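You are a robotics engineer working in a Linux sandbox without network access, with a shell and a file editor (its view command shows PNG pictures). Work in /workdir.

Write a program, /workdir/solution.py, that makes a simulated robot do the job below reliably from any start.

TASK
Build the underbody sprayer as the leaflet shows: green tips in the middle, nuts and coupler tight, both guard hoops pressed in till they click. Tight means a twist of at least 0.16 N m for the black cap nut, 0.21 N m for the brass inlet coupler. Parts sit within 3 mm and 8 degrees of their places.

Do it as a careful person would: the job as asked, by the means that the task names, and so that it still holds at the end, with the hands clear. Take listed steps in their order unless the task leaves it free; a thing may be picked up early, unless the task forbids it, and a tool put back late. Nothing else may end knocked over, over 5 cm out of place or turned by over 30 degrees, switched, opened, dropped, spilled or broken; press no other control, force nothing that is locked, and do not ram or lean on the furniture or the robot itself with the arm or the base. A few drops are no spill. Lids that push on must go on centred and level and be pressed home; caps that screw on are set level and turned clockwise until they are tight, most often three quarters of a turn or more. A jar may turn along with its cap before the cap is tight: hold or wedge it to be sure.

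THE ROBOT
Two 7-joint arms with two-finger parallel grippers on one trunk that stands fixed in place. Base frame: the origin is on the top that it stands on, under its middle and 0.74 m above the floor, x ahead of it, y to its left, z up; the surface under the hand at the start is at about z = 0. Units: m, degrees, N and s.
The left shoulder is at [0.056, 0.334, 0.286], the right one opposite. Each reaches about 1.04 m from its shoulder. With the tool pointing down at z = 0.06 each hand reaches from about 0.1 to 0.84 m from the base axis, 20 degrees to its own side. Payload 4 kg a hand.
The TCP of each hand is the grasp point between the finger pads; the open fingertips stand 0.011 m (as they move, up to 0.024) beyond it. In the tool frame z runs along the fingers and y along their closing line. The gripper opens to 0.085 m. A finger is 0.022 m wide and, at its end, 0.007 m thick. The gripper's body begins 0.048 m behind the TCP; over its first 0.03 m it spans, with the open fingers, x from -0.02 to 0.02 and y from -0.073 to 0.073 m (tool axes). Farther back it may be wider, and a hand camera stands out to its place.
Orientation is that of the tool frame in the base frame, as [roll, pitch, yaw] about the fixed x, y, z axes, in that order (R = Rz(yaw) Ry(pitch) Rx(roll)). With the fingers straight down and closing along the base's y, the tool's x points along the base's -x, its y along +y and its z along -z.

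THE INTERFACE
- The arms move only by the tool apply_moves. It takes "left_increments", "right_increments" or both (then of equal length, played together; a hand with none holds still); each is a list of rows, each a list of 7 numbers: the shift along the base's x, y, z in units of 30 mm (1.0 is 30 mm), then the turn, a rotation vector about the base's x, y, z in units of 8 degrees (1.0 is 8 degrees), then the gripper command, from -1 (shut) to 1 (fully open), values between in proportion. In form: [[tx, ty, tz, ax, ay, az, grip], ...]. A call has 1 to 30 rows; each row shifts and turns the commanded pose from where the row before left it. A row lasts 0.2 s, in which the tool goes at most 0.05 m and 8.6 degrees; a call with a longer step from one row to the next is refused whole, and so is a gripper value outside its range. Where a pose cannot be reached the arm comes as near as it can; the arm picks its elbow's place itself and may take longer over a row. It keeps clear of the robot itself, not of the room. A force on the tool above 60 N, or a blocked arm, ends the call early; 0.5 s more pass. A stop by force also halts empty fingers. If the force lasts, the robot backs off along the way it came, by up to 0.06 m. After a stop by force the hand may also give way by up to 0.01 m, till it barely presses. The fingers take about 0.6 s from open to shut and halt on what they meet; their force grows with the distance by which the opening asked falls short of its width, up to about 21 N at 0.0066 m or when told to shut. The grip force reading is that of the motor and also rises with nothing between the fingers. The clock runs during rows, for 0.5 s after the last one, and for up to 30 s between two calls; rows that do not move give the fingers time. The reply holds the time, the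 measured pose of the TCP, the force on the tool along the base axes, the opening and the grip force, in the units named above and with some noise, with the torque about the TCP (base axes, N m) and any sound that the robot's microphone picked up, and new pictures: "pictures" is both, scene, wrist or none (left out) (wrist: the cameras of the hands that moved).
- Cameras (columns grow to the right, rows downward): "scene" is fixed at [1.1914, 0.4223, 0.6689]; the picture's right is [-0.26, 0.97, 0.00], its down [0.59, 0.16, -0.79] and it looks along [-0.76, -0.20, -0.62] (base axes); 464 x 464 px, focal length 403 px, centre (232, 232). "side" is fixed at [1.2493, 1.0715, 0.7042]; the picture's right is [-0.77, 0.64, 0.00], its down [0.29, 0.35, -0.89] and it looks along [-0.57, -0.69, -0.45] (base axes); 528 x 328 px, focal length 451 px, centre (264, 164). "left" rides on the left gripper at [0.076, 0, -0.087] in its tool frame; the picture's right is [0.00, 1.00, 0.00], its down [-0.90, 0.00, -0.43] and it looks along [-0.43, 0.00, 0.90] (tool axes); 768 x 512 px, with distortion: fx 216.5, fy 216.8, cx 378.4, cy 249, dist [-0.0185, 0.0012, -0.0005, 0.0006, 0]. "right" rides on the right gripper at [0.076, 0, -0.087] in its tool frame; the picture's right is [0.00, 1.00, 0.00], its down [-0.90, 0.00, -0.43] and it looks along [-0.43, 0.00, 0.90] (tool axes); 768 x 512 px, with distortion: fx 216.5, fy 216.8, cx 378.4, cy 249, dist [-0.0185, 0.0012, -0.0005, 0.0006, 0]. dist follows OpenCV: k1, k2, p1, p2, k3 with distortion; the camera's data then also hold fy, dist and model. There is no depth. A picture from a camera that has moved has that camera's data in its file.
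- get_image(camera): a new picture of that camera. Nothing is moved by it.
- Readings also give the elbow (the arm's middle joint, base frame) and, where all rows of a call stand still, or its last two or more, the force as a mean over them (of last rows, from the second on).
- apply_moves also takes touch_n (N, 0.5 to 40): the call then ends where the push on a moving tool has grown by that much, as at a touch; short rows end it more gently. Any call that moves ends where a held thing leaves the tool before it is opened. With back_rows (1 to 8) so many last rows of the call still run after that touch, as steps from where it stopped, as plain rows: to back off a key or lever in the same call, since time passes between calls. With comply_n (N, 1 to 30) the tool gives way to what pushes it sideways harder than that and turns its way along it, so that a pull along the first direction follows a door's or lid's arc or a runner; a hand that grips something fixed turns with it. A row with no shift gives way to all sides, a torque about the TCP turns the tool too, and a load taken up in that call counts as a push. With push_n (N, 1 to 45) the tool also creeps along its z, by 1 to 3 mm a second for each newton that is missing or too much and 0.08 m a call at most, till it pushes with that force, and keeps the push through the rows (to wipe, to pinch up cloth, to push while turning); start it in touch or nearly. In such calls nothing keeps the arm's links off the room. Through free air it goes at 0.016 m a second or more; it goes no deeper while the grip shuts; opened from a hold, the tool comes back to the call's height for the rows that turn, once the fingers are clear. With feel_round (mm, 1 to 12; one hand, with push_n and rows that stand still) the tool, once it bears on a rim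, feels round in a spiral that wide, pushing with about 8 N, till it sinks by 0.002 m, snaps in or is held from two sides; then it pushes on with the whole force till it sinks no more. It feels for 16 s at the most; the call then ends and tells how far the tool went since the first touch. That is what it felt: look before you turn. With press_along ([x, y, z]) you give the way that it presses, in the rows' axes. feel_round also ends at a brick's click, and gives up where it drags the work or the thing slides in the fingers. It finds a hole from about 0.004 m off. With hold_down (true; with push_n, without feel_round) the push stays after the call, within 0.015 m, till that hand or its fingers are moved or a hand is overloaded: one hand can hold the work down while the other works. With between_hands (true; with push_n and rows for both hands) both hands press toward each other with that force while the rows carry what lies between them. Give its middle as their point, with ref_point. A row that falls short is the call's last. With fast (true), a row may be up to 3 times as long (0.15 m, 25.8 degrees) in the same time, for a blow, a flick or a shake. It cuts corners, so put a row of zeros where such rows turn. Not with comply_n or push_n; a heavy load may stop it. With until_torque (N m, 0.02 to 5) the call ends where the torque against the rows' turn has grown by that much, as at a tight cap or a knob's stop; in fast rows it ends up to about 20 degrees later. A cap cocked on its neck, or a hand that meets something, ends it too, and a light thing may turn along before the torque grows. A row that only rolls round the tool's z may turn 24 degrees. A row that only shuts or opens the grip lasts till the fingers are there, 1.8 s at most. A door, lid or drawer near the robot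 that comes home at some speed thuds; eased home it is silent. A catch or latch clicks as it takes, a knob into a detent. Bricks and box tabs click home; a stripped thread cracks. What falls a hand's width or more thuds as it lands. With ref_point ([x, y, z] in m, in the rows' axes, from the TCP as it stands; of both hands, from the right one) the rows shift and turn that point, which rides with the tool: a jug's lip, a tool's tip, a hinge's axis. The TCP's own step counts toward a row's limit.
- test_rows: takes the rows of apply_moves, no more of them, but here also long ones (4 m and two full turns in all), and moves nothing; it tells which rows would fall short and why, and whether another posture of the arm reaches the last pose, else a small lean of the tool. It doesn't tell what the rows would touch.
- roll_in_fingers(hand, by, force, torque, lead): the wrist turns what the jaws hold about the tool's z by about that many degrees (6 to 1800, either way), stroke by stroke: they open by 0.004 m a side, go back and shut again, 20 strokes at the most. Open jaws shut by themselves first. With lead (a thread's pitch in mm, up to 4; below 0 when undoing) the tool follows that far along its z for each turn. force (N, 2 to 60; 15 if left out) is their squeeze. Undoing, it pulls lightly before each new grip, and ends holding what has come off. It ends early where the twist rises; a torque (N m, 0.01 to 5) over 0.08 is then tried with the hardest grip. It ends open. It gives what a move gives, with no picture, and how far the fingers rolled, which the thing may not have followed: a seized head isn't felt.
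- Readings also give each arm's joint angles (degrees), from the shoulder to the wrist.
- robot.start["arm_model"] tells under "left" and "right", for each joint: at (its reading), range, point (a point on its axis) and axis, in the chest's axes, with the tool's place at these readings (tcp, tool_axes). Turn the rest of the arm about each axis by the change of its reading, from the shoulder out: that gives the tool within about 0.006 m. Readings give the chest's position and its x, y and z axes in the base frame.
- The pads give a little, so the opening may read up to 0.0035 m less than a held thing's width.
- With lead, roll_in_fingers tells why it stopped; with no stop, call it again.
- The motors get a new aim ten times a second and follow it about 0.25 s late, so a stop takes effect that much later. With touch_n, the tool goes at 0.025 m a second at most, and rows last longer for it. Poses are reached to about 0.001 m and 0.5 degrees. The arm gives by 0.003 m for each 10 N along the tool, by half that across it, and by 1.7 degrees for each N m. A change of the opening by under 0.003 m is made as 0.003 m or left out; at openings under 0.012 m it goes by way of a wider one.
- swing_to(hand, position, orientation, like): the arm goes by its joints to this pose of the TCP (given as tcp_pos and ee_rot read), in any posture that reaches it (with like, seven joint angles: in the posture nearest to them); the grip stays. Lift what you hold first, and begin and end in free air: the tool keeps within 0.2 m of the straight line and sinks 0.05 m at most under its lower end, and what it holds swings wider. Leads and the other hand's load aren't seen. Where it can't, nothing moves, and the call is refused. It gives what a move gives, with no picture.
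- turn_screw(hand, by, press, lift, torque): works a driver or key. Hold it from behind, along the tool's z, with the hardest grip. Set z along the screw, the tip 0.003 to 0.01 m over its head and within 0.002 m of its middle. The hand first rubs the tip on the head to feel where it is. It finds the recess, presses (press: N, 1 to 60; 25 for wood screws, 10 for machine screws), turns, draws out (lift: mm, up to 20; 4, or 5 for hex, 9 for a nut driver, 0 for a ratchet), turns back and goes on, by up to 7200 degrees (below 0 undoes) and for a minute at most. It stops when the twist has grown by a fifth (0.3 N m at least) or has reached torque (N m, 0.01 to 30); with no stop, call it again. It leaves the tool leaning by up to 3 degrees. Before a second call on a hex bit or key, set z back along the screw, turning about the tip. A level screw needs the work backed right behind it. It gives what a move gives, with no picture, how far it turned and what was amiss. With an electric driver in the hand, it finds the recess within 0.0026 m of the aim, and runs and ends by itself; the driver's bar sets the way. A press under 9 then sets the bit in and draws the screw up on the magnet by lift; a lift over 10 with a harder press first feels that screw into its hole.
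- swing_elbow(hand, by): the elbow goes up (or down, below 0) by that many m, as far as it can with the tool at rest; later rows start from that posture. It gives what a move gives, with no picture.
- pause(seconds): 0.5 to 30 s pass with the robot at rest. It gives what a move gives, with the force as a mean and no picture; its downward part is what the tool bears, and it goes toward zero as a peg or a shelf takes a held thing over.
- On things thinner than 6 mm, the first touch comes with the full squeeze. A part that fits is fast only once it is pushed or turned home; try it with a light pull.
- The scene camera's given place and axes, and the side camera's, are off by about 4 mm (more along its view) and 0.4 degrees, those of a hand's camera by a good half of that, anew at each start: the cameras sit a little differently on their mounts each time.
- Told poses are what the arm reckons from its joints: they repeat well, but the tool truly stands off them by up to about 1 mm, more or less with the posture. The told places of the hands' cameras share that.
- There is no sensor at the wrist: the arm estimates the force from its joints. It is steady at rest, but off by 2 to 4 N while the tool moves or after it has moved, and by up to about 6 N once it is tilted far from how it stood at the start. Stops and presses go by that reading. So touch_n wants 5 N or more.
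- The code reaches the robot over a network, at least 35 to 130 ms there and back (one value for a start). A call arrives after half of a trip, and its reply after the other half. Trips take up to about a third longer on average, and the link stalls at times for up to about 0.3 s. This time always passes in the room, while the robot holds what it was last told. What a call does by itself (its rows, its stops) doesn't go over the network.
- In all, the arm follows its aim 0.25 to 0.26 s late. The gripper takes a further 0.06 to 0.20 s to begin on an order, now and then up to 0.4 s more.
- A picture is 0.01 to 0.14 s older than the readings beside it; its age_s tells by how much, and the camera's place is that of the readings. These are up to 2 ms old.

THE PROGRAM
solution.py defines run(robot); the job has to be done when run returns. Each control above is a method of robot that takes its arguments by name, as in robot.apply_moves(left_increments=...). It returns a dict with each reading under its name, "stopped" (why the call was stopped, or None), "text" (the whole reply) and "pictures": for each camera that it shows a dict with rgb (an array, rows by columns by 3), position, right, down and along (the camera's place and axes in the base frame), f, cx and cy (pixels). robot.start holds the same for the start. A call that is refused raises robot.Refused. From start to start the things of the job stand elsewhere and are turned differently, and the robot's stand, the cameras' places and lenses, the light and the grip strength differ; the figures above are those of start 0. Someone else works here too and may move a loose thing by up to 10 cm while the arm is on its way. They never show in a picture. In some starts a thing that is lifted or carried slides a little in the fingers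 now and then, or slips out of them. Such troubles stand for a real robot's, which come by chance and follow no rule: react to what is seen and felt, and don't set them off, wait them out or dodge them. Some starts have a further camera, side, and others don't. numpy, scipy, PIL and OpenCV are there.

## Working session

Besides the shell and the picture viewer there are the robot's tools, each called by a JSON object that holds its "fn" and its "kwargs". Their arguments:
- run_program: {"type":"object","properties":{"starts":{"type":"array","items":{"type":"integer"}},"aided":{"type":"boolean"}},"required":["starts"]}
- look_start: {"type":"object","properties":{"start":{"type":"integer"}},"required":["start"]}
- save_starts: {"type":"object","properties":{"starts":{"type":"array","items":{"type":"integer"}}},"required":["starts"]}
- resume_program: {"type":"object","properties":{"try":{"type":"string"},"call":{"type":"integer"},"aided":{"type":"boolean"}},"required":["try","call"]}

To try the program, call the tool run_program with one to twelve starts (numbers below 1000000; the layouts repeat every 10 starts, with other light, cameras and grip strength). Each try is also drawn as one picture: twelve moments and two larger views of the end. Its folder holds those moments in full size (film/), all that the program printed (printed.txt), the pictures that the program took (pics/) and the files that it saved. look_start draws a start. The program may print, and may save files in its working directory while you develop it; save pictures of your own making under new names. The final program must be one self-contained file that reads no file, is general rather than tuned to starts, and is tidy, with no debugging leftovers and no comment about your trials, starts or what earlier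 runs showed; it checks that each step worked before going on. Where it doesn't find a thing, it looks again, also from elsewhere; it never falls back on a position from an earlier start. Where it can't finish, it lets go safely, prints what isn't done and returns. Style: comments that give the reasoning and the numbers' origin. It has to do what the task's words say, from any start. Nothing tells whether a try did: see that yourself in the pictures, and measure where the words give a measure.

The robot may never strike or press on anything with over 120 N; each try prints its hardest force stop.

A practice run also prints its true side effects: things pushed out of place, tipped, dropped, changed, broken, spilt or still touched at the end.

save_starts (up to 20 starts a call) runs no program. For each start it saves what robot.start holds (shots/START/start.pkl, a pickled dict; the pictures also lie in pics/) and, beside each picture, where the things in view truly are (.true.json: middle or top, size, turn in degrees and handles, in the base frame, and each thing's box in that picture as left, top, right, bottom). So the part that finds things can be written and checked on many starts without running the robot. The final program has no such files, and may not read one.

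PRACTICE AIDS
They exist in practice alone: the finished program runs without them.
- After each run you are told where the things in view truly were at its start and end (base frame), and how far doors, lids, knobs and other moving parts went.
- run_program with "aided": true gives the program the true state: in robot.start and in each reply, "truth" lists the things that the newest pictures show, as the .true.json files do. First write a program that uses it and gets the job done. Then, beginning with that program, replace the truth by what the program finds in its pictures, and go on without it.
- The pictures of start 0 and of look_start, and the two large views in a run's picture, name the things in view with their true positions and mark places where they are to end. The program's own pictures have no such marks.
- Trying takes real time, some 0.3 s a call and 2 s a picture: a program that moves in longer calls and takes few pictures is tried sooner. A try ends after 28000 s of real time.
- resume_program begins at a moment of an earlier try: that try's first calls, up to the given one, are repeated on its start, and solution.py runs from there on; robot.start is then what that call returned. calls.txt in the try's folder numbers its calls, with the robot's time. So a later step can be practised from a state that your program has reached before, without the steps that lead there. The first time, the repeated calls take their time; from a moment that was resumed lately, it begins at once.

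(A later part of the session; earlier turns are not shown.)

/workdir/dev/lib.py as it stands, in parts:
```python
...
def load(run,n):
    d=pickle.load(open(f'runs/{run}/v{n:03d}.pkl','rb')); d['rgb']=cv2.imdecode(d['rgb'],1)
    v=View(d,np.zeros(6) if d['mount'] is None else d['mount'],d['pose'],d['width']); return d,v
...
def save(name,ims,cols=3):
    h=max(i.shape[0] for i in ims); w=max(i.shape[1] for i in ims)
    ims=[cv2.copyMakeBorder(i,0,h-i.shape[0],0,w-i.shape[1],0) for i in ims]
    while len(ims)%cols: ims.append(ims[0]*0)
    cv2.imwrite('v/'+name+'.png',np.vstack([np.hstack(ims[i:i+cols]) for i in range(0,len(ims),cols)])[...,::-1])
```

```bash
cd /workdir; cat src/6_plan.py dev/hook.py dev/short.py dev/lg.sh dev/lib.py dev/sub.py; ls runs
```

```text
# ---------------------------------------------------------------- choosing grips

HOVER = 0.045   # the hand comes straight down from this much higher

# Standing parts: the width gripped, the fingertips' height over the base, and how much higher
# they must be for each unit of slope. That clears rings, the tray's rim and a tip's flange.
STANDING = {'strainer': (0.0186, 0.023, 0.003), 'tip': (0.0125, 0.0108, 0.007),
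            'nut': (0.032, 0.009, 0.011), 'coupler': (0.032, 0.009, 0.011),
            'hoop': (0.010, 0.085, 0.0)}


def ways_to_turn(part):
    """Lists (height and width of the grip, the tilt to set the part down at, cost).

    Fingers that lean 45 degrees one way can lean as much the other way, and so stand a part up.
    A tip needs two goes: by its flange till it rests on its stub, then by its body.
    """
    if part.kind.family == 'tip':
        flange, body = (0.00725, 0.0186), (0.0155, 0.0125)
        if part.tilt < 80:
            return [(*body, 0, 0), (*flange, 45, 8)]
        return [(*flange, 45, 0), (*flange, 105, 8)]
    hold = (part.kind.middle, STANDING[part.kind.family][0])
    return [(*hold, 0, 0), (*hold, part.kind.rests[1], 8)]


@dataclass
class Grasp:
    """How to take a part. With a goal, it is to be set down again as that, the tool at `axes`."""
    part: Part
    pose: np.ndarray
    width: float
    opening: float
    cost: float
    goal: Part = None
    axes: np.ndarray = None

    @property
    def balls(self):
        return hand_balls(self.opening, self.width)


def crowding(room):
    """The cost of passing things this closely; places are known to about a millimetre."""
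    return max(0, 4 - room / MM) ** 2 / 4


def standing_pose(part, yaw, tilt, higher=0.0):
    width, height, per_slope = STANDING[part.kind.family]
    tips = part.at(height + higher + per_slope * abs(np.tan(np.radians(tilt))))
    return np.r_[tips - finger_reach(width) * rot(yaw, tilt)[:, 2], yaw, tilt, 0]


def yaws_for(part):
    if part.kind is HOOP:   # the fingers shut across its top bar
        return wrap(part.yaw + np.array([-90.0, 90.0]))
    return np.arange(-170.0, 171, 10)


def seat_yaws(bench, seat, tilt):
    """The longest run of yaws at which the hand can work at a seat with this tilt."""
    part, rods = bench.mounted(seat), bench.rods()
    rods = rods[np.hypot(*(rods[:, :2] - part.middle[:2]).T) > 0.005]   # not the seat's own port
    width = STANDING[seat.kind.family][0]
    runs = [[]]
    for yaw in yaws_for(part):
        pose = standing_pose(part, yaw, tilt)
        if (reachable(pose) and reachable(raised(pose, HOVER))
                and bench.clearance(pose, hand_balls(width + 0.012, width), rods) > 0.005):
            runs[-1].append(yaw)
        else:
            runs.append([])
    return max(runs, key=len)


def plan_taking(bench, part, seat, like=None):
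    """The best grasp of a standing part that also lets the hand put it in its seat."""
    width, rods = STANDING[part.kind.family][0], bench.rods(without=[part])
    options = []
    for tilt in 0, 7, -7, 14, -14, 21, -21, 28:
        if len(seat_yaws(bench, seat, tilt)) < (7 if seat.kind in (NUT, COUPLER) else 1):
            continue
        for yaw, higher, spare in product(yaws_for(part), (0, 0.0025), (0.005, 0.0025)):
            pose = standing_pose(part, yaw, tilt, higher)
            cost = (0.06 * abs(tilt) + 0.006 * abs(yaw - bearing(pose)) + 300 * (higher - spare)
                    + 1.5 + (0 if like is None else 0.02 * np.linalg.norm(pose[3:] - like[3:])))
            options.append(Grasp(part, pose, width, width + 2 * spare, cost))
    best = None
    for grasp in sorted(options, key=lambda grasp: grasp.cost):
        if best and grasp.cost > best.cost:
            break
        if reachable(grasp.pose):
            grasp.cost += crowding(bench.clearance(grasp.pose, grasp.balls, rods))
            best = grasp if not best or grasp.cost < best.cost else best
    return best


def free_spots(bench, part):
    """Bare places on the table where the arm works at ease, the handiest first."""
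    cells = MAP[::8, ::8][bench.room[::8, ::8] > 0.05]
    spots = np.c_[cells, np.zeros(len(cells))]
    room = np.minimum(gap(spots + 0.02 * UP, bench.rods(without=[part])), 0.08)
    out = np.linalg.norm(cells - SHOULDER[:2], axis=1)
    cost = abs(out - 0.47) - 4 * room + 0.2 * np.linalg.norm(cells - part.middle[:2], axis=1)
    return [spots[i] for i in np.argsort(cost) if room[i] > 0.03][:60]


def plan_setting_down(bench, part, spots, tilt, lean, way, inside, balls):
    """Where the hand, leaning by `lean`, can leave the part so that it is easy to take again."""
    rods, best = bench.rods(without=[part]), (np.inf, None, None)
    for (rank, spot), turn in product(enumerate(spots), (0, 30, -30, 60, -60, 90, -90, 115, -115)):
        cost, yaw = 0.03 * rank + 0.006 * abs(turn), bearing(spot) + turn
        if cost > best[0]:
            continue
        goal = Part(part.kind, spot, wrap(yaw + 90 - 90 * way), tilt).resting(0)
        pose = np.r_[goal.middle - rot(yaw, lean) @ inside, yaw, lean, 0]
        poses = [pose, raised(pose, HOVER)]
        if tilt:   # to stand it up from there, the hand will come from the side of its top
            poses.append(np.r_[goal.middle + 0.012 * UP, wrap(goal.yaw + 180), 48, 0])
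        if all(map(reachable, poses)):
            room = min(bench.clearance(pose, balls[balls[:, 3] > 0], rods) for pose in poses)
            cost += crowding(room - 0.004)
            if cost < best[0]:
                best = cost, goal, rot(yaw, lean)
    return best


def plan_turning(bench, part, like=None):
    """The best way to take a part and set it down standing, or at least lying more handily."""
    options = []
    for (height, width, tilt, cost), way, lean in product(ways_to_turn(part), (-1, 1),
                                                          range(-42, 61, 6)):
        end_lean = lean + way * (part.tilt - tilt)
        if not -48 <= end_lean <= 60 or (part.tilt > 150 and tilt == 0):
            continue
        # A lying part is gripped across; rolled about its axis a little, the hand reaches farther.
        for spin in (0, 8, -8, 16, -16) if 0 < part.tilt < 180 else range(0, 360, 20):
            axes = (Rotation.from_rotvec(spin * part.frame[2], degrees=True).as_matrix()
                    @ rot(part.yaw + (90 - 90 * way), lean))
            for depth, side in product((0.007, 0.005, 0.003, 0.0015), (0, -0.003, 0.003, -0.006, 0.006)):
                point = np.array([side, 0, finger_reach(width) - depth])
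                pose = make_pose(part.at(height) - axes @ point, axes)
                price = (cost + 0.0005 * ((lean - 8) ** 2 + (end_lean - 8) ** 2) + 0.1 * abs(pose[5])
                         + 0.006 * abs(pose[3] - bearing(pose)) + 400 * (0.007 - depth)
                         + 150 * abs(side)
                         + (0 if like is None else 0.02 * np.linalg.norm(pose[3:] - like[3:])))
                options.append((price, pose, width, tilt, end_lean, way))

    # The part's own wider pieces are in the fingers' way too.
    others, spots, endings, best = bench.rods(without=[part]), free_spots(bench, part), {}, None
    for price, pose, width, tilt, end_lean, way in sorted(options, key=lambda option: option[0]):
        if best and price > best.cost:
            break
        if not reachable(pose):
            continue
        rods = np.vstack([others] + [rod for rod in part.rods() if rod[6] > width / 2 + MM])
        inside = (part.middle - pose[:3]) @ rot(*pose[3:])
        cost, opening = min((price + extra + crowding(bench.clearance(
            pose, hand_balls(width + 2 * spare, width), rods) + 1.5 * MM), width + 2 * spare)
            for spare, extra in ((0.005, 0), (0.0025, 0.8)))
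        if best and cost > best.cost:
            continue
        balls, key = hand_balls(width + 0.008, width), (width, tilt, end_lean, way)
        if key not in endings:
            endings[key] = plan_setting_down(bench, part, spots, tilt, end_lean, way, inside, balls)
        extra, goal, axes = endings[key]
        if goal:
            lowest = (goal.middle + (balls[:, :3] - inside) @ axes.T)[:, 2] - balls[:, 3]
            cost += extra + crowding(lowest.min() + 3.5 * MM)
            if not best or cost < best.cost:
                best = Grasp(part, pose, width, opening, cost, goal, axes)
    return best


def plan(bench, part, seat, like=None):
    grasp = plan_taking(bench, part, seat, like) if part.upright else None
    if not grasp and part.kind is not HOOP:
        grasp = plan_turning(bench, part, like)
    return grasp


# ======== development hooks
import pickle as _pk, time as _time, traceback as _tb
np.set_printoptions(precision=4, suppress=True, linewidth=250)
_log = open('log.txt', 'w'); _S = {'n': 0, 't': 0, 'calls': 0}
_print = print
def L(*a):
    _log.write('%6.1f ' % _S['t'] + ' '.join(str(b) for b in a) + '\n'); _log.flush()
_S['limit'] = 99
def print(*a):
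    L('PRINT', *a); _print('%.0f s:' % _S['t'], *a)
    _S['limit'] -= 1
    if _S['limit'] < 0: raise RuntimeError('dev limit')
def _mm(p): return ' '.join('%.1f' % v for v in np.asarray(p) * ([1000] * 3 + [1] * 3)[:len(p)])
def _part(p): return '%s [%s] yaw %.0f tilt %.0f score %.2f' % (p.kind.name, _mm(p.middle), wrap(p.yaw), p.tilt, p.score)
def _grasp(g): return 'None' if not g else '%s pose [%s] open %.1f cost %.1f' % (_part(g.part), _mm(g.pose), g.opening * 1000, g.cost) + (' -> %s tool %s' % (_part(g.goal), make_pose(np.zeros(3), g.axes)[3:].round()) if g.goal else '')
class _Robot:
    def __init__(s, r): s.r = r; s.start = r.start; s.Refused = r.Refused
    def __getattr__(s, name):
        f = getattr(s.r, name)
        def call(**kw):
            _S['calls'] += 1
            r = f(**kw)
            if name == 'get_image':
                _S['truth'] = r.get('truth'); return r
            _S['t'] = r['time_s']; e = r['left_ee_rot']
            rows = kw.get('left_increments', [])
            extra = [l for l in r['text'].split('\n') if not l.startswith(('left', 'right', 'chest', 'time_s', 'truth', 'stopped', 'pictures')) and l.strip()]
            L('  #%d' % _S['calls'], name[:5], len(rows), {k: v for k, v in kw.items() if 'incr' not in k} or '', 'p [%s]' % _mm([*r['left_tcp_pos'], e[2], -e[1], wrap(e[0] - 180)]), 'F', r['left_ft_force'], 'Mz', r['left_moment'][2], 'w %.1f' % (r['left_grip_width'] * 1000), 'J', [round(j) for j in r['left_joint angles']], 'ez %.2f' % r['left_elbow'][2], ('STOP ' + r['stopped'][:110]) if r['stopped'] else '', ' | '.join(x[:160] for x in extra if not (r['stopped'] and r['stopped'][:30] in x)))
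            return r
        return call
def _wrap(owner, name, after=None, before=None):
    g = globals(); f = getattr(owner, name) if owner else g[name]
    def w(*a, **k):
        if before: before(*a, **k)
        r = f(*a, **k)
        if after: after(r, *a, **k)
        return r
    setattr(owner, name, w) if owner else g.__setitem__(name, w)
def _saveview(v, job):
    d = dict(v.picture); d.update(pose=job.arm.pose, width=job.arm.width, mount=job.mount, truth=_S.get('truth'), inside=job.inside if job.held else None, held=job.held.part.kind.name if job.held else None, bar=job.bench.bar, tray=job.bench.tray)
    d['rgb'] = cv2.imencode('.png', d['rgb'])[1]
    _pk.dump(d, open('v%03d.pkl' % _S['n'], 'wb')); L('VIEW', _S['n']); _S['n'] += 1
    if job.held and job.held.part.upright and job.bench.top is not None:
        p = replace(job.held.part, middle=job.arm.pose[:3] + rot(*job.arm.pose[3:]) @ job.inside, yaw=job.held.part.yaw + job.arm.pose[3] - job.held.pose[3])
        _, f = _fit(p, [Patch(v, p.kind, p.middle, job.bench.top)], p.at(0)[2])
        L('INHAND', p.kind.name, 'shift', _mm((f.middle - p.middle) @ rot(job.arm.pose[3])), 'score %.2f' % f.score, 'inside', _mm(job.inside))
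_fit = fit_part
_wrap(Job, 'view', _saveview)
_wrap(Job, 'survey', lambda r, j, *a: [L('SURVEY bar', j.bench.bar, 'tray', j.bench.tray, 'leaflet', j.bench.leaflet, 'mount', j.mount)] + [L('   ', _part(p)) for p in j.bench.loose])
_wrap(Job, 'take', before=lambda j, g, s: L('TAKE', _grasp(g), 'for', s.spot))
_wrap(Job, 'replan', lambda r, *a: L('REPLAN', _grasp(r)))
_wrap(Job, 'put', lambda r, j, s: L('DONE', s.kind.name, s.spot), lambda j, s: L('PUT', s.kind.name, s.spot))
_wrap(Job, 'insert', lambda r, j, s, *a: L('INSERTED base z %.1f' % (r.at(0)[2] * 1000)))
_wrap(Job, 'tighten', lambda r, j, c, t, z: L('TIGHTEN %.2f zero %.2f' % (r, z)))
_wrap(Job, 'set_down', before=lambda j, g, a: L('SETDOWN', _part(g)))
_wrap(Bench, 'locate', lambda r, b, s, v: L('LOCATE', _part(r), 'off bar model', _mm(r.middle - b.mounted(s).middle)))
_wrap(Bench, 'see_mounted', lambda r, b, s, v: L('SEEN', _part(r)))
_wrap(None, 'fit_edges', lambda r, v, e, *a, **k: L('edges', len(e), r[0], 'share %.2f' % r[2]))
_wrap(None, 'identify', lambda r, s, v, *a: len(v) == 2 and L('identify', _part(r)))
_run = run
def run(robot):
    t0 = _time.time()
    try:
        _run(_Robot(robot))
    except Exception:
        L(_tb.format_exc()); _print(_tb.format_exc()[-700:])
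    _print('wall %.0f s, sim %.0f s, %d pictures' % (_time.time() - t0, _S['t'], _S['n']))
def _short(self):
    self.arm.get_ready()
    st, tips, caps, hoops = self.bench.steps
    small = [NUT, COUPLER, RED, BLUE, GREEN, YELLOW]
    return self.do_step(st[3:], small, True) and self.do_step(tips[3:], small, False) and self.do_step(caps[3:], small, False) and self.do_step(hoops, [HOOP], True)
Job.build = _short
_S['limit'] = 3
#!/bin/bash
# lg.sh run from to : compact log
awk -v a=$2 -v b=$3 '$1+0>=a && $1+0<=b' /workdir/runs/$1/log.txt | sed -e 's/ apply//' -e 's/ J \[[^]]*\] ez [0-9.]*//' -e "s/'//g" -e 's/  */ /g' | cut -c1-${4:-200}
import sys,glob,pickle,time
sys.path[:0]=['dev','.']
import numpy as np
np.set_printoptions(precision=3,suppress=True,linewidth=200)
from geo import tile,dots
_src=''.join(open(f).read() for f in sorted(glob.glob('src/[0-9]_*.py')))
open('/tmp/_all.py','w').write(_src)
exec(compile(_src,'/tmp/_all.py','exec'))
def pics(run,pat='m*'): return [pickle.load(open(f,'rb')) for f in sorted(glob.glob(f'{run}/{pat}.pkl'))]
def grey3(m): return np.dstack([np.clip(m*255,0,255).astype(np.uint8)]*3)
def truths(P):
    T={}
    for p in P:
        for t in p['truth'] or []: T[(t['name'],tuple(t['centre']))]=t
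    return list(T.values())

def old_view(p,m,w=.085):
    C=np.array([p['right'],p['down'],p['along']]).T; T=np.array([[0,1,0],[-.9026,0,-.4305],[-.4305,0,.9026]]).T
    R=Rotation.from_matrix(C@T.T).as_matrix(); return View(p,m,make_pose(p['position']-R@CAMERA,R),w)

def load(run,n):
    d=pickle.load(open(f'runs/{run}/v{n:03d}.pkl','rb')); d['rgb']=cv2.imdecode(d['rgb'],1)
    v=View(d,np.zeros(6) if d['mount'] is None else d['mount'],d['pose'],d['width']); return d,v
def crop(v,pt,half=40,z=6,img=None,pts=None,col=(255,0,0)):
    c=v.project(np.asarray(pt,float)).round().astype(int); img=v.picture['rgb'] if img is None else img
    im=cv2.copyMakeBorder(img,half,half,half,half,0)[c[1]:c[1]+2*half,c[0]:c[0]+2*half]
    im=cv2.resize(im,None,fx=z,fy=z,interpolation=cv2.INTER_CUBIC)
    if pts is not None:
        for q in (v.project(pts)-c+half+.5)*z-.5: cv2.circle(im,tuple(int(round(x)) for x in q),1,col,-1)
    return im
def save(name,ims,cols=3):
    h=max(i.shape[0] for i in ims); w=max(i.shape[1] for i in ims)
    ims=[cv2.copyMakeBorder(i,0,h-i.shape[0],0,w-i.shape[1],0) for i in ims]
    while len(ims)%cols: ims.append(ims[0]*0)
    cv2.imwrite('v/'+name+'.png',np.vstack([np.hstack(ims[i:i+cols]) for i in range(0,len(ims),cols)])[...,::-1])
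def sub(f,a,b):
    f='/workdir/'+(f if '/' in f else __import__('glob').glob(f'/workdir/src/{f}_*.py')[0][9:])
    s=open(f).read(); assert s.count(a)==1,(f,a,s.count(a)); open(f,'w').write(s.replace(a,b))
002_start6
003_start0
004_start0
005_start0
006_start20
006_start21
006_start22
006_start23
006_start24
006_start25
006_start26
006_start27
006_start28
006_start29
007_start0
008_start0
009_start0
009_start6
010_start0
010_start6
011_start0
012_start0
```

View /workdir/start0/pics/000_scene.png

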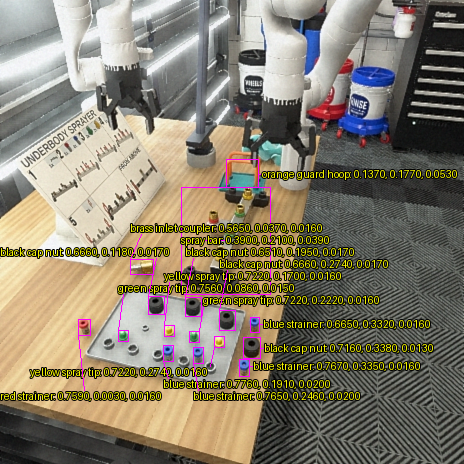

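```bash
cd /workdir; ls runs/010_start0 | head -20; ls runs/010_start0/*.pkl | wc -l; grep -n -i "hoop" runs/010_start0/log.txt | cut -c1-200 | head -50; cat dev/x_coupler.py
```

```text
calls.txt
film
film.png
log.txt
pics
printed.txt
solution.py
v000.pkl
v001.pkl
v002.pkl
v003.pkl
v004.pkl
v005.pkl
v006.pkl
v007.pkl
v008.pkl
v009.pkl
v010.pkl
v011.pkl
v012.pkl
59
420: 485.2     orange hoop [87.0 172.1 70.0] yaw 6 tilt 0 score 0.61
421: 485.2 TAKE orange hoop [87.0 172.1 70.0] yaw 6 tilt 0 score 0.61 pose [87.6 166.4 108.3 -84.2 -14.0 0.0] open 20.0 cost 0.9 for (-178, 0)
424: 490.9 PRINT Trying again: a orange hoop is not where it was.
440: 510.1     orange hoop [86.5 172.2 70.0] yaw 5 tilt 0 score 0.67
441: 510.1     orange hoop [137.3 177.2 70.0] yaw 5 tilt 0 score 0.63
442: 510.1 TAKE orange hoop [86.5 172.2 70.0] yaw 5 tilt 0 score 0.67 pose [87.1 166.4 108.3 -84.9 -14.0 0.0] open 20.0 cost 0.9 for (-178, 0)
445: 513.8 REPLAN orange hoop [87.7 172.8 70.0] yaw 5 tilt 0 score 0.67 pose [88.2 167.0 108.3 -84.8 -14.0 0.0] open 20.0 cost 0.9
448: 515.1 identify orange hoop [87.5 173.3 70.0] yaw 5 tilt 0 score 0.78
453: 522.7 PUT orange hoop (-178, 0)
456: 527.4 INHAND orange hoop shift -2.9 0.1 0.0 score 0.77 inside 4.5 -0.0 38.9
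458: 527.4 LOCATE orange hoop [569.3 203.1 100.0] yaw 177 tilt 0 score 0.00 off bar model -0.6 -0.6 0.0
485: 565.9 identify orange hoop [133.3 175.8 70.0] yaw 5 tilt 0 score 0.73
487: 565.9     orange hoop [133.3 175.8 70.0] yaw 5 tilt 0 score 0.73
488: 565.9 TAKE orange hoop [133.3 175.8 70.0] yaw 5 tilt 0 score 0.73 pose [133.8 170.0 108.3 -84.6 -14.0 0.0] open 20.0 cost 0.9 for (178, 0)
491: 569.8 PRINT Trying again: a orange hoop is not where it was.
506: 590.0 identify orange hoop [599.9 205.6 70.0] yaw -4 tilt 0 score 0.47
507: 590.0 identify orange hoop [612.0 226.1 70.0] yaw 56 tilt 0 score 0.29
508: 590.0 identify orange hoop [608.9 177.0 70.0] yaw 115 tilt 0 score 0.29
510: 590.0 PRINT Trying again: no part for orange hoop is in reach.
517:<run_path>.Trouble: no part for orange hoop is in reach
528:    return self.do_step(st[3:], small, True) and self.do_step(tips[3:], small, False) and self.do_step(caps[3:], small, False) and self.do_step(hoops, [HOOP], True)
def run(robot):
    r=_Robot(robot); job=Job(r); arm=job.arm; arm.opening=0
    def T(tag=''):
        q=r.get_image(camera='left')
        L('TRUTH',tag,[(t['centre'],t['yaw']) for t in q['truth'] if 'coupler' in t['name'] or 'bar' in t['name']] )
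    def P(yaw,z): return np.r_[cap.middle[:2],z,yaw,0,0]
    def turn(a,z,**k):
        return arm.follow([P(y,z) for y in np.linspace(arm.aim[3],a,int(abs(a-arm.aim[3])/20)+2)[1:]],fast=True,**k)
    try:
        cap=Part(COUPLER,np.array([.3896,.1642,.0835]),179.)
        arm.move(P(52,.098),step=.0012,touch_n=6)
        arm.follow([P(y,arm.aim[2]) for y in np.arange(45,-61,-7.5)],push_n=5); T('pressed')
        z=.099
        for i in range(9):
            arm.grip(.041); turn(52,z); arm.grip(0); w=arm.width; turn(-83,z-.0007); z-=.0006
            T('stroke %d w %.1f %.1f'%(i,w*1000,arm.width*1000))
        for z in .100,.091:
          for p in 0,5,10,15,20,25:
            arm.grip(.041); turn(30-p,z); arm.grip(0); out=[(arm.width*1000,arm.twist)]
            for k in (1,2,3,4.5,6,9,15):
                arm.follow([P(30-p-k,z)]); out.append((arm.width*1000,arm.twist))
            L('PHASE z',z,p,'  '.join('%.1f %5.2f'%o for o in out))
          T('phases')
        arm.grip(.041); arm.go(P(0,.2)); a=arm.aim.copy()
        arm.move(np.r_[.9,.16,.3,0,0,0]); L(arm.reply['text'][-400:]); arm.move(a)
    except Exception:
        L(_tb.format_exc())
```

```bash
cd /workdir; sed -n 405,484p runs/010_start0/log.txt | sed -e 's/ apply//' -e 's/ J \[[^]]*\] ez [0-9.]*//' -e "s/'//g" -e 's/  */ /g' | cut -c1-170
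```

```text
 467.9 #318 5 p [390.5 163.7 206.0 -96.2 0.6 0.0] F [-2.0, 0.8, 0.7] Mz -0.03 w 40.1 
 469.4 #319 4 p [366.7 234.6 202.2 -75.0 -0.3 0.0] F [1.0, 0.8, 0.8] Mz 0.07 w 40.1 
 469.4 VIEW 30
 474.1 #321 20 p [367.6 223.5 202.2 65.0 0.1 0.1] F [0.9, 0.4, 2.3] Mz 0.03 w 40.1 
 474.1 VIEW 31
 476.8 #323 10 p [370.1 228.7 197.6 -0.2 4.9 0.0] F [-0.9, 0.2, 0.3] Mz -0.02 w 40.1 
 476.8 VIEW 32
 476.8 edges 260 [ 0.3921 0.2092 178.2686] share 0.55
 480.4 #325 12 p [173.7 299.1 232.4 -74.9 -6.8 0.1] F [0.2, -0.7, 1.1] Mz 0.07 w 40.1 
 480.4 VIEW 33
 482.8 #327 8 p [90.3 211.9 232.4 -89.7 -7.2 -0.2] F [-0.1, 0.1, 1.9] Mz 0.09 w 40.1 
 482.8 VIEW 34
 485.2 #329 9 p [108.3 237.8 253.2 -30.4 -6.7 0.0] F [-0.1, -0.8, 1.2] Mz 0.03 w 40.1 
 485.2 VIEW 35
 485.2 SURVEY bar [ 0.3921 0.2092 178.2686] tray [0.7202 0.1689 0.0321] leaflet [ 0.358 -0.07 -178. ] mount [ 1.7368 -0.9935 -2.4184 -6.1804 -0.857 -1.1053]
 485.2 orange hoop [87.0 172.1 70.0] yaw 6 tilt 0 score 0.61
 485.2 TAKE orange hoop [87.0 172.1 70.0] yaw 6 tilt 0 score 0.61 pose [87.6 166.4 108.3 -84.2 -14.0 0.0] open 20.0 cost 0.9 for (-178, 0)
 490.9 #331 9 p [80.4 241.9 193.9 -84.1 -14.2 0.1] F [1.4, 0.0, 1.2] Mz 0.09 w 40.1 
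 490.9 VIEW 36
 490.9 PRINT Trying again: a orange hoop is not where it was.
 492.7 #333 5 p [80.4 241.8 254.8 -83.9 -14.0 0.1] F [1.0, 0.8, 1.4] Mz 0.04 w 40.1 
 495.2 #334 9 p [392.7 185.3 202.0 -75.1 -0.2 0.0] F [-0.2, 1.2, 1.2] Mz 0.06 w 40.1 
 495.2 VIEW 37
 499.9 #336 20 p [390.9 173.6 204.8 65.2 -0.0 0.0] F [-0.9, 0.2, 1.4] Mz -0.06 w 40.1 
 499.9 VIEW 38
 502.6 #338 10 p [396.3 179.6 196.3 -0.2 5.0 -0.1] F [-0.8, 1.9, 1.2] Mz 0.04 w 40.1 
 502.6 VIEW 39
 502.6 edges 260 [ 0.392 0.2092 178.2151] share 0.53
 506.1 #340 12 p [179.4 257.5 232.4 -75.0 -6.7 0.0] F [1.0, 0.1, 2.2] Mz 0.0 w 40.1 
 506.1 VIEW 40
 507.6 #342 4 p [101.8 170.6 232.9 -89.9 -7.4 0.1] F [1.1, -0.3, 1.8] Mz 0.01 w 40.1 
 507.6 VIEW 41
 510.1 #344 9 p [78.8 198.4 233.4 -30.0 -7.1 0.0] F [-0.5, 0.2, 3.3] Mz 0.03 w 40.1 
 510.1 VIEW 42
 510.1 SURVEY bar [ 0.392 0.2092 178.2151] tray [0.7202 0.1689 0.0321] leaflet [ 0.361 -0.067 -180. ] mount [ 1.7368 -0.9935 -2.4184 -6.1804 -0.857 -1.1053]
 510.1 orange hoop [86.5 172.2 70.0] yaw 5 tilt 0 score 0.67
 510.1 orange hoop [137.3 177.2 70.0] yaw 5 tilt 0 score 0.63
 510.1 TAKE orange hoop [86.5 172.2 70.0] yaw 5 tilt 0 score 0.67 pose [87.1 166.4 108.3 -84.9 -14.0 0.0] open 20.0 cost 0.9 for (-178, 0)
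 513.8 #346 9 p [79.9 241.1 194.2 -85.0 -13.9 -0.1] F [0.3, -0.3, 2.9] Mz 0.11 w 40.1 
 513.8 VIEW 43
 513.8 REPLAN orange hoop [87.7 172.8 70.0] yaw 5 tilt 0 score 0.67 pose [88.2 167.0 108.3 -84.8 -14.0 0.0] open 20.0 cost 0.9
 515.1 #348 3 p [88.4 166.9 152.7 -85.0 -14.0 -0.1] F [0.6, -0.4, 1.8] Mz 0.06 w 40.1 
 515.1 VIEW 44
 515.1 identify orange hoop [87.5 173.3 70.0] yaw 5 tilt 0 score 0.78
 516.6 #350 1 p [88.2 167.2 153.8 -84.9 -13.9 -0.1] F [1.2, 0.3, 1.1] Mz 0.1 w 19.9 
 519.4 #351 11 {touch_n: 8} p [87.7 167.7 108.7 -84.9 -14.0 0.4] F [1.4, -1.0, 0.4] Mz 0.11 w 19.9 
 520.6 #352 1 p [87.7 167.7 108.8 -84.9 -14.0 0.4] F [1.5, -1.1, 0.5] Mz 0.11 w 9.6 
 522.7 #353 8 p [88.1 166.9 153.6 -84.8 -14.0 0.4] F [0.8, -1.2, 1.0] Mz -0.1 w 9.6 
 522.7 PUT orange hoop (-178, 0)
 527.4 #354 20 p [572.4 299.4 178.3 -91.3 -13.9 0.1] F [0.2, -0.9, 2.5] Mz 0.12 w 9.6 
 527.4 VIEW 45
 527.4 INHAND orange hoop shift -2.9 0.1 0.0 score 0.77 inside 4.5 -0.0 38.9
 527.4 edges 80 [ 0.5693 0.2031 177.2512] share 0.54
 527.4 LOCATE orange hoop [569.3 203.1 100.0] yaw 177 tilt 0 score 0.00 off bar model -0.6 -0.6 0.0
 529.6 #356 7 p [569.4 197.7 177.1 -92.8 -14.0 -0.1] F [-0.9, -0.9, 2.2] Mz -0.03 w 9.6 
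 530.8 #357 3 p [568.9 198.1 155.5 -92.7 -14.0 -0.1] F [0.7, 0.1, 1.1] Mz 0.18 w 9.6 
 531.6 #358 1 p [568.7 198.2 157.5 -92.7 -14.0 -0.1] F [0.5, -0.5, 0.7] Mz 0.09 w 9.6 
 532.3 #359 1 p [568.9 198.2 156.6 -93.3 -14.0 -0.1] F [-1.0, 0.5, 2.2] Mz -0.06 w 9.6 
 536.3 #360 17 {touch_n: 6} p [568.9 198.2 136.3 -92.5 -14.4 0.3] F [-0.1, 2.2, 1.6] Mz 0.12 w 9.6 
 536.3 INSERTED base z 27.5
 540.3 #361 17 {touch_n: 22} p [572.1 198.9 129.0 -92.3 -14.0 0.8] F [-1.3, 2.8, 16.0] Mz 0.07 w 9.6 
 541.0 #362 1 p [571.7 199.0 128.9 -92.3 -13.9 1.0] F [0.4, 1.9, 13.5] Mz 0.04 w 9.6 
 545.0 #363 17 {touch_n: 30} p [571.7 199.4 120.7 -92.1 -14.0 1.1] F [-3.6, 2.8, 26.0] Mz 0.12 w 9.6 heard: snap
 546.8 #364 1 p [570.8 200.4 120.5 -91.9 -13.8 1.3] F [0.0, -0.2, 1.5] Mz 0.03 w 18.0 
 548.4 #365 5 p [569.6 198.1 152.0 -92.6 -14.0 0.3] F [-0.7, 0.7, 1.0] Mz -0.04 w 18.0 
 548.4 PRINT Trying again: the arm did not arrive (out of reach).
 550.0 #366 5 p [569.1 197.9 211.7 -92.6 -14.0 0.2] F [0.8, -1.1, -0.9] Mz -0.03 w 18.0 
 551.6 #367 5 p [409.6 237.8 202.9 -74.9 0.2 0.0] F [0.1, 0.3, 2.8] Mz 0.05 w 18.0 
 551.6 VIEW 46
 556.3 #369 20 p [407.6 226.6 202.4 65.1 -0.3 -0.2] F [-1.0, 0.1, 1.9] Mz -0.04 w 18.0 
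 556.3 VIEW 47
 559.0 #371 10 p [413.1 232.8 197.4 -0.2 5.0 0.4] F [0.0, -0.7, 0.5] Mz 0.03 w 18.0 
 559.0 VIEW 48
 559.0 edges 260 [ 0.3921 0.2092 178.2622] share 0.44
 562.3 #373 11 p [683.0 345.5 233.1 -69.4 -7.1 -0.2] F [1.0, 0.6, 0.2] Mz 0.05 w 18.0 
 562.3 VIEW 49
 563.8 #375 4 p [582.8 254.4 233.2 -69.3 -7.0 0.1] F [0.0, 0.1, 0.5] Mz -0.05 w 18.0 
 563.8 VIEW 50
 565.9 #377 7 p [590.5 287.7 232.8 -29.8 -7.1 0.1] F [-0.5, -1.7, 2.0] Mz 0.08 w 18.0 
 565.9 VIEW 51
```

```bash
cd /workdir; cat > /tmp/a.py <<'E'
exec(open('dev/lib.py').read())
ims=[]
for n in (33,34,36,44,45,50):
    d,v=load('010_start0',n); ims.append(d['rgb'])
save('hoopviews',ims,2)
E
python3 /tmp/a.py; cat runs/010_start0/printed.txt | tail -30 | cut -c1-300
```

```text
491 s: Trying again: a orange hoop is not where it was.
548 s: Trying again: the arm did not arrive (out of reach).
570 s: Trying again: a orange hoop is not where it was.
590 s: Trying again: no part for orange hoop is in reach.
run
    done = job.build()
  File "solution.py", line 1473, in _short
    return self.do_step(st[3:], small, True) and self.do_step(tips[3:], small, False) and self.do_step(caps[3:], small, False) and self.do_step(hoops, [HOOP], True)
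                                                                                                                                   ~~~~~~~~~~~~^^^^^^^^^^^^^^^^^^^^^
  File "solution.py", line 1379, in do_step
    print(f'Trying again: {trouble}.')
    ~~~~~^^^^^^^^^^^^^^^^^^^^^^^^^^^^^
  File "solution.py", line 1413, in print
    if _S['limit'] < 0: raise RuntimeError('dev limit')
                        ^^^^^^^^^^^^^^^^^^^^^^^^^^^^^^^
RuntimeError: dev limit

wall 1247 s, sim 590 s, 59 pictures
```

View /workdir/v/hoopviews.png

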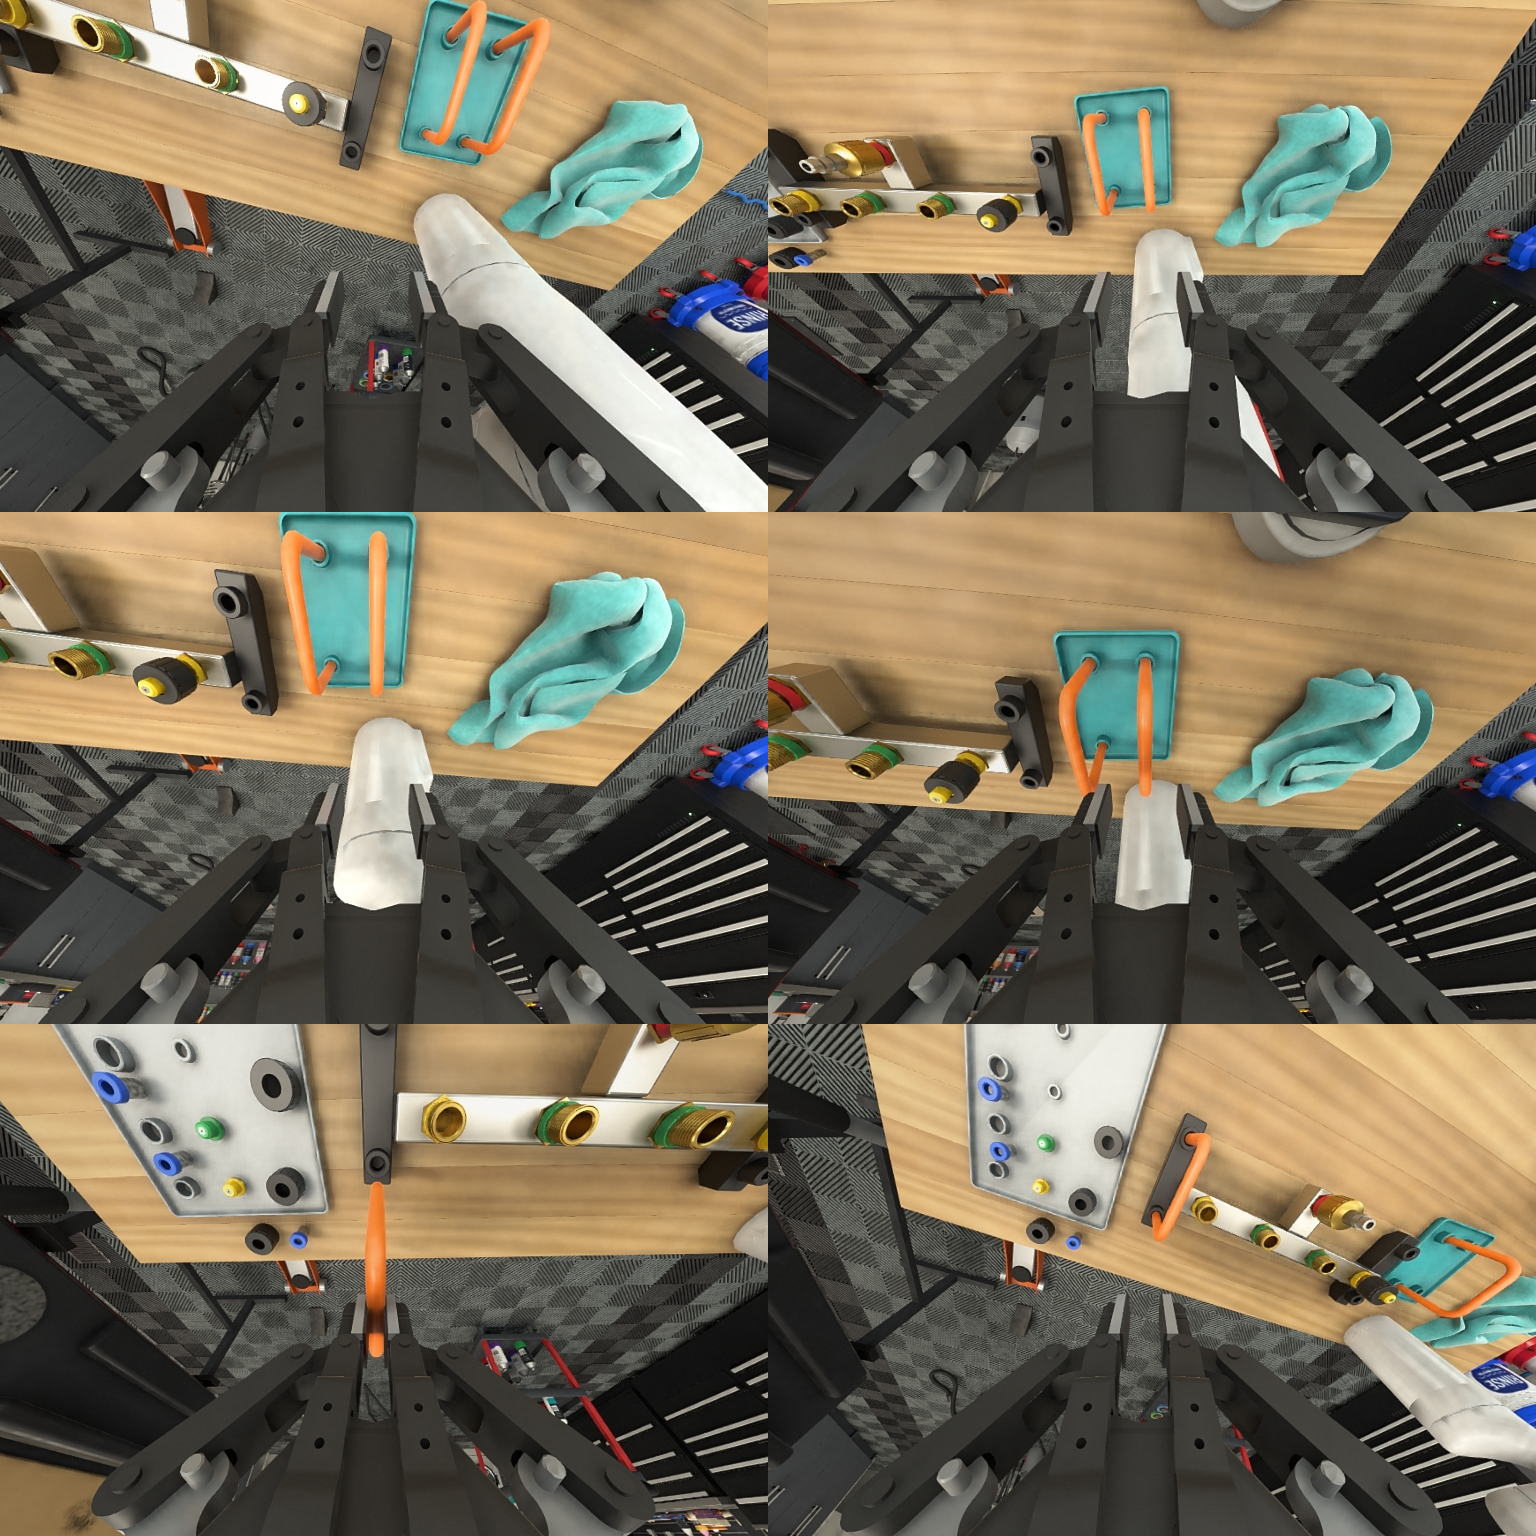

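```bash
cd /workdir; grep -E "PHASE|TRUTH" runs/012_start0/log.txt | cut -c1-220; grep -c . runs/011_start0/log.txt; grep -vE "^ *[0-9.]+ +#" runs/011_start0/log.txt | cut -c1-260 | head -60
```

```text
 348.9 TRUTH pressed [([0.39, 0.211, 0.039], 179.0), ([0.389, 0.165, 0.096], -66.0)]
 355.3 TRUTH stroke 0 w 31.9 31.9 [([0.39, 0.211, 0.039], 179.0), ([0.389, 0.165, 0.096], 159.0)]
 362.5 TRUTH stroke 1 w 31.2 31.2 [([0.391, 0.211, 0.039], 179.0), ([0.39, 0.165, 0.095], 23.0)]
 368.9 TRUTH stroke 2 w 31.9 31.9 [([0.391, 0.211, 0.039], 179.0), ([0.39, 0.165, 0.094], -113.0)]
 375.4 TRUTH stroke 3 w 31.7 31.7 [([0.391, 0.211, 0.039], 179.0), ([0.39, 0.165, 0.093], 112.0)]
 381.8 TRUTH stroke 4 w 31.9 31.9 [([0.391, 0.211, 0.039], 179.0), ([0.39, 0.165, 0.093], -23.0)]
 388.2 TRUTH stroke 5 w 30.7 30.7 [([0.391, 0.211, 0.039], 179.0), ([0.39, 0.165, 0.092], -159.0)]
 394.6 TRUTH stroke 6 w 31.9 31.9 [([0.391, 0.211, 0.039], 179.0), ([0.39, 0.165, 0.091], 66.0)]
 400.8 TRUTH stroke 7 w 31.7 31.9 [([0.391, 0.211, 0.039], 178.0), ([0.39, 0.165, 0.091], 33.0)]
 407.6 TRUTH stroke 8 w 31.7 31.7 [([0.392, 0.212, 0.039], 177.0), ([0.39, 0.166, 0.091], 31.0)]
 418.7 PHASE z 0.1 0 31.9  0.08  31.9  0.08  31.9  0.14  31.9  0.15  31.7  0.17  31.7  0.19  31.7  0.16  31.7  0.25
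 427.6 PHASE z 0.1 5 31.7  0.03  31.7  0.13  31.7  0.12  31.7  0.16  31.7  0.15  31.7  0.03  31.7  0.22  31.7  0.38
 435.9 PHASE z 0.1 10 31.7 -0.07  31.7  0.13  31.7  0.23  31.7  0.17  31.7  0.10  31.7  0.23  31.7  0.24  31.9  0.24
 444.2 PHASE z 0.1 15 31.7 -0.09  31.7  0.25  31.7  0.28  31.7  0.26  31.7  0.36  31.7  0.34  31.7  0.12  31.9  0.25
 453.1 PHASE z 0.1 20 31.7 -0.02  31.7  0.33  31.7  0.32  31.7  0.22  31.7  0.27  31.9  0.25  31.9  0.24  31.7  0.21
 461.4 PHASE z 0.1 25 31.9  0.10  31.9  0.29  31.9  0.26  31.9  0.21  31.9  0.17  31.9  0.17  31.9  0.17  31.7  0.06
 461.4 TRUTH phases [([0.392, 0.212, 0.039], 177.0), ([0.39, 0.166, 0.091], 30.0)]
 470.4 PHASE z 0.091 0 31.9  0.11  31.9  0.17  31.9  0.17  31.9  0.10  31.9  0.11  31.7  0.05  31.7  0.16  31.7  0.41
 478.9 PHASE z 0.091 5 31.7 -0.02  31.7  0.05  31.7  0.12  31.7  0.11  31.7  0.13  31.7  0.11  31.7  0.28  31.7  0.31
 487.5 PHASE z 0.091 10 31.7 -0.13  31.7  0.10  31.7  0.14  31.7  0.23  31.7  0.31  31.7  0.34  31.2  0.50  31.7  0.28
 495.9 PHASE z 0.091 15 31.7  0.10  31.7  0.33  31.7  0.39  31.2  0.50  31.2  0.36  31.7  0.36  31.7  0.30  31.9  0.12
 504.9 PHASE z 0.091 20 31.7  0.02  31.7  0.48  31.7  0.21  31.7  0.25  31.7  0.24  31.7  0.31  31.9  0.31  31.9  0.18
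 513.2 PHASE z 0.091 25 31.7  0.08  31.7  0.27  31.9  0.22  31.9  0.28  31.9  0.19  31.9  0.22  31.9  0.28  31.7  0.10
 513.2 TRUTH phases [([0.392, 0.211, 0.039], 177.0), ([0.39, 0.165, 0.091], 29.0)]
269
   0.0 TRUTH  [('spray bar', [0.39, 0.211, 0.039], None), ('brass inl', [0.39, 0.164, 0.116], None)]
   0.0 [{'name': 'brass inlet coupler', 'centre': [0.39, 0.164, 0.116], 'size': [0.032, 0.032, 0.052], 'yaw': 47.0, 'tilt': 0, 'foot_top_z': [0.09, 0.142]}]
 350.2 time_s: 350.2
left_tcp_pos: [0.3896, 0.164, 0.1032]
left_ee_rot: [179.9, -0.2, 52.4]
left_ft_force: [-1.3, 1.6, 2.1]
left_moment: [-0.2, -0.17, -0.02]
left_grip_width: 0.0317
left_gripper_force: 20.4
left_joint angles: [12.7, 27.1, -18.7, 117.5, 14.2, 37.4, -93.2]
left_elbow: [0.2469, 0.294, 0.661]
right_tcp_pos: [0.3198, -0.234, 0.3958]
right_ee_rot: [-179.9, -0.1, 155.2]
right_ft_force: [1.2, -0.5, -0.7]
right_moment: [-0.03, 0.14, -0.14]
right_grip_width: 0.0852
right_gripper_force: 0.0
right_joint angles: [21.4, -5.1, 1.3, 95.0, 0.1, 90.2, 135.1]
right_elbow: [0.028, -0.348, 0.7051]
left joints allow a turn about the tool's z of: [330.0, -160.0]
chest position: [0.0001, -0.0, 0.2857]
chest axes: [[1.0, 0.0, 0.0], [0.0, 1.0, 0.0], [0.0, 0.0, 1.0]]
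stopped in row 19 (left hand): the force on the tool changed by as much as was asked; the commanded pose now lies on the row's line, as far along as the tool got
 350.2 TRUTH in [('spray bar', [0.391, 0.211, 0.039], None), ('brass inl', [0.39, 0.165, 0.097], None)]
 353.9 ot: [-179.9, 0.0, -60.4]
left_ft_force: [-1.8, 4.0, 5.9]
left_moment: [-0.12, -0.13, 0.03]
left_grip_width: 0.0317
left_gripper_force: 20.8
left_joint angles: [-6.7, 34.7, -47.2, 116.8, 36.9, 44.3, -2.7]
left_elbow: [0.2931, 0.3651, 0.634]
right_tcp_pos: [0.3198, -0.234, 0.3958]
right_ee_rot: [180.0, -0.1, 155.2]
right_ft_force: [1.2, -0.5, -0.7]
right_moment: [-0.04, 0.14, -0.15]
right_grip_width: 0.0852
right_gripper_force: 0.1
right_joint angles: [21.4, -5.1, 1.3, 95.0, 0.1, 90.2, 135.1]
right_elbow: [0.0279, -0.349, 0.7051]
left joints allow a turn about the tool's z of: [210.0, -280.0]
chest position: [0.0001, -0.0, 0.2857]
chest axes: [[1.0, 0.0, 0.0], [0.0, 1.0, 0.0], [0.0, 0.0, 1.0]]
 353.9 TRUTH pressed [('spray bar', [0.391, 0.211, 0.039], None), ('brass inl', [0.39, 0.165, 0.096], None)]
 363.6 TRUTH stroke 0 [('spray bar', [0.39, 0.211, 0.039], None), ('brass inl', [0.389, 0.165, 0.096], None)]
 372.9 TRUTH stroke 1 [('spray bar', [0.39, 0.211, 0.039], None), ('brass inl', [0.389, 0.165, 0.095], None)]
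 396.6 TRUTH free ladder [('spray bar', [0.39, 0.211, 0.039], None), ('brass inl', [0.389, 0.165, 0.094], None)]
 405.2 TRUTH stroke 2 [('spray bar', [0.391, 0.211, 0.039], None), ('brass inl', [0.39, 0.165, 0.094], None)]
 414.0 TRUTH stroke 3 [('spray bar', [0.391, 0.211, 0.039], None), ('brass inl', [0.39, 0.165, 0.093], None)]
 424.0 TRUTH stroke 4 [('spray bar', [0.391, 0.211, 0.039], None), ('brass inl', [0.39, 0.165, 0.092], None)]
 433.9 TRUTH stroke 5 [('spray bar', [0.391, 0.211, 0.039], None), ('brass inl', [0.39, 0.165, 0.091], None)]
 442.9 TRUTH stroke 6 [('spray bar', [0.391, 0.211, 0.039], None), ('brass inl', [0.389, 0.165, 0.091], None)]
 452.3 TRUTH stroke 7 [('spray bar', [0.391, 0.213, 0.039], None), ('brass inl', [0.389, 0.167, 0.091], None)]
 461.1 TRUTH stroke 8 [('spray bar', [0.394, 0.21, 0.039], None), ('brass inl', [0.391, 0.164, 0.091], None)]
 470.1 TRUTH stroke 9 [('spray bar', [0.393, 0.21, 0.039], None), ('brass inl', [0.389, 0.164, 0.091], None)]
 481.1 TRUTH steps [('spray bar', [0.393, 0.21, 0.039], None), ('brass inl', [0.389, 0.164, 0.091], None)]
 486.7 TRUTH steps [('spray bar', [0.393, 0.21, 0.039], None), ('brass inl', [0.389, 0.164, 0.091], None)]
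 492.4 TRUTH steps [('spray bar', [0.393, 0.21, 0.039], None), ('brass inl', [0.389, 0.164, 0.091], None)]
 522.4 TRUTH ladder [('spray bar', [0.393, 0.21, 0.039], None), ('brass inl', [0.389, 0.164, 0.091], None)]
 532.5 TRUTH steps [('spray bar', [0.393, 0.21, 0.039], None), ('brass inl', [0.389, 0.164, 0.091], None)]
 538.2 TRUTH steps [('spray bar', [0.393, 0.21, 0.039], None), ('brass inl', [0.389, 0.164, 0.091], None)]
```

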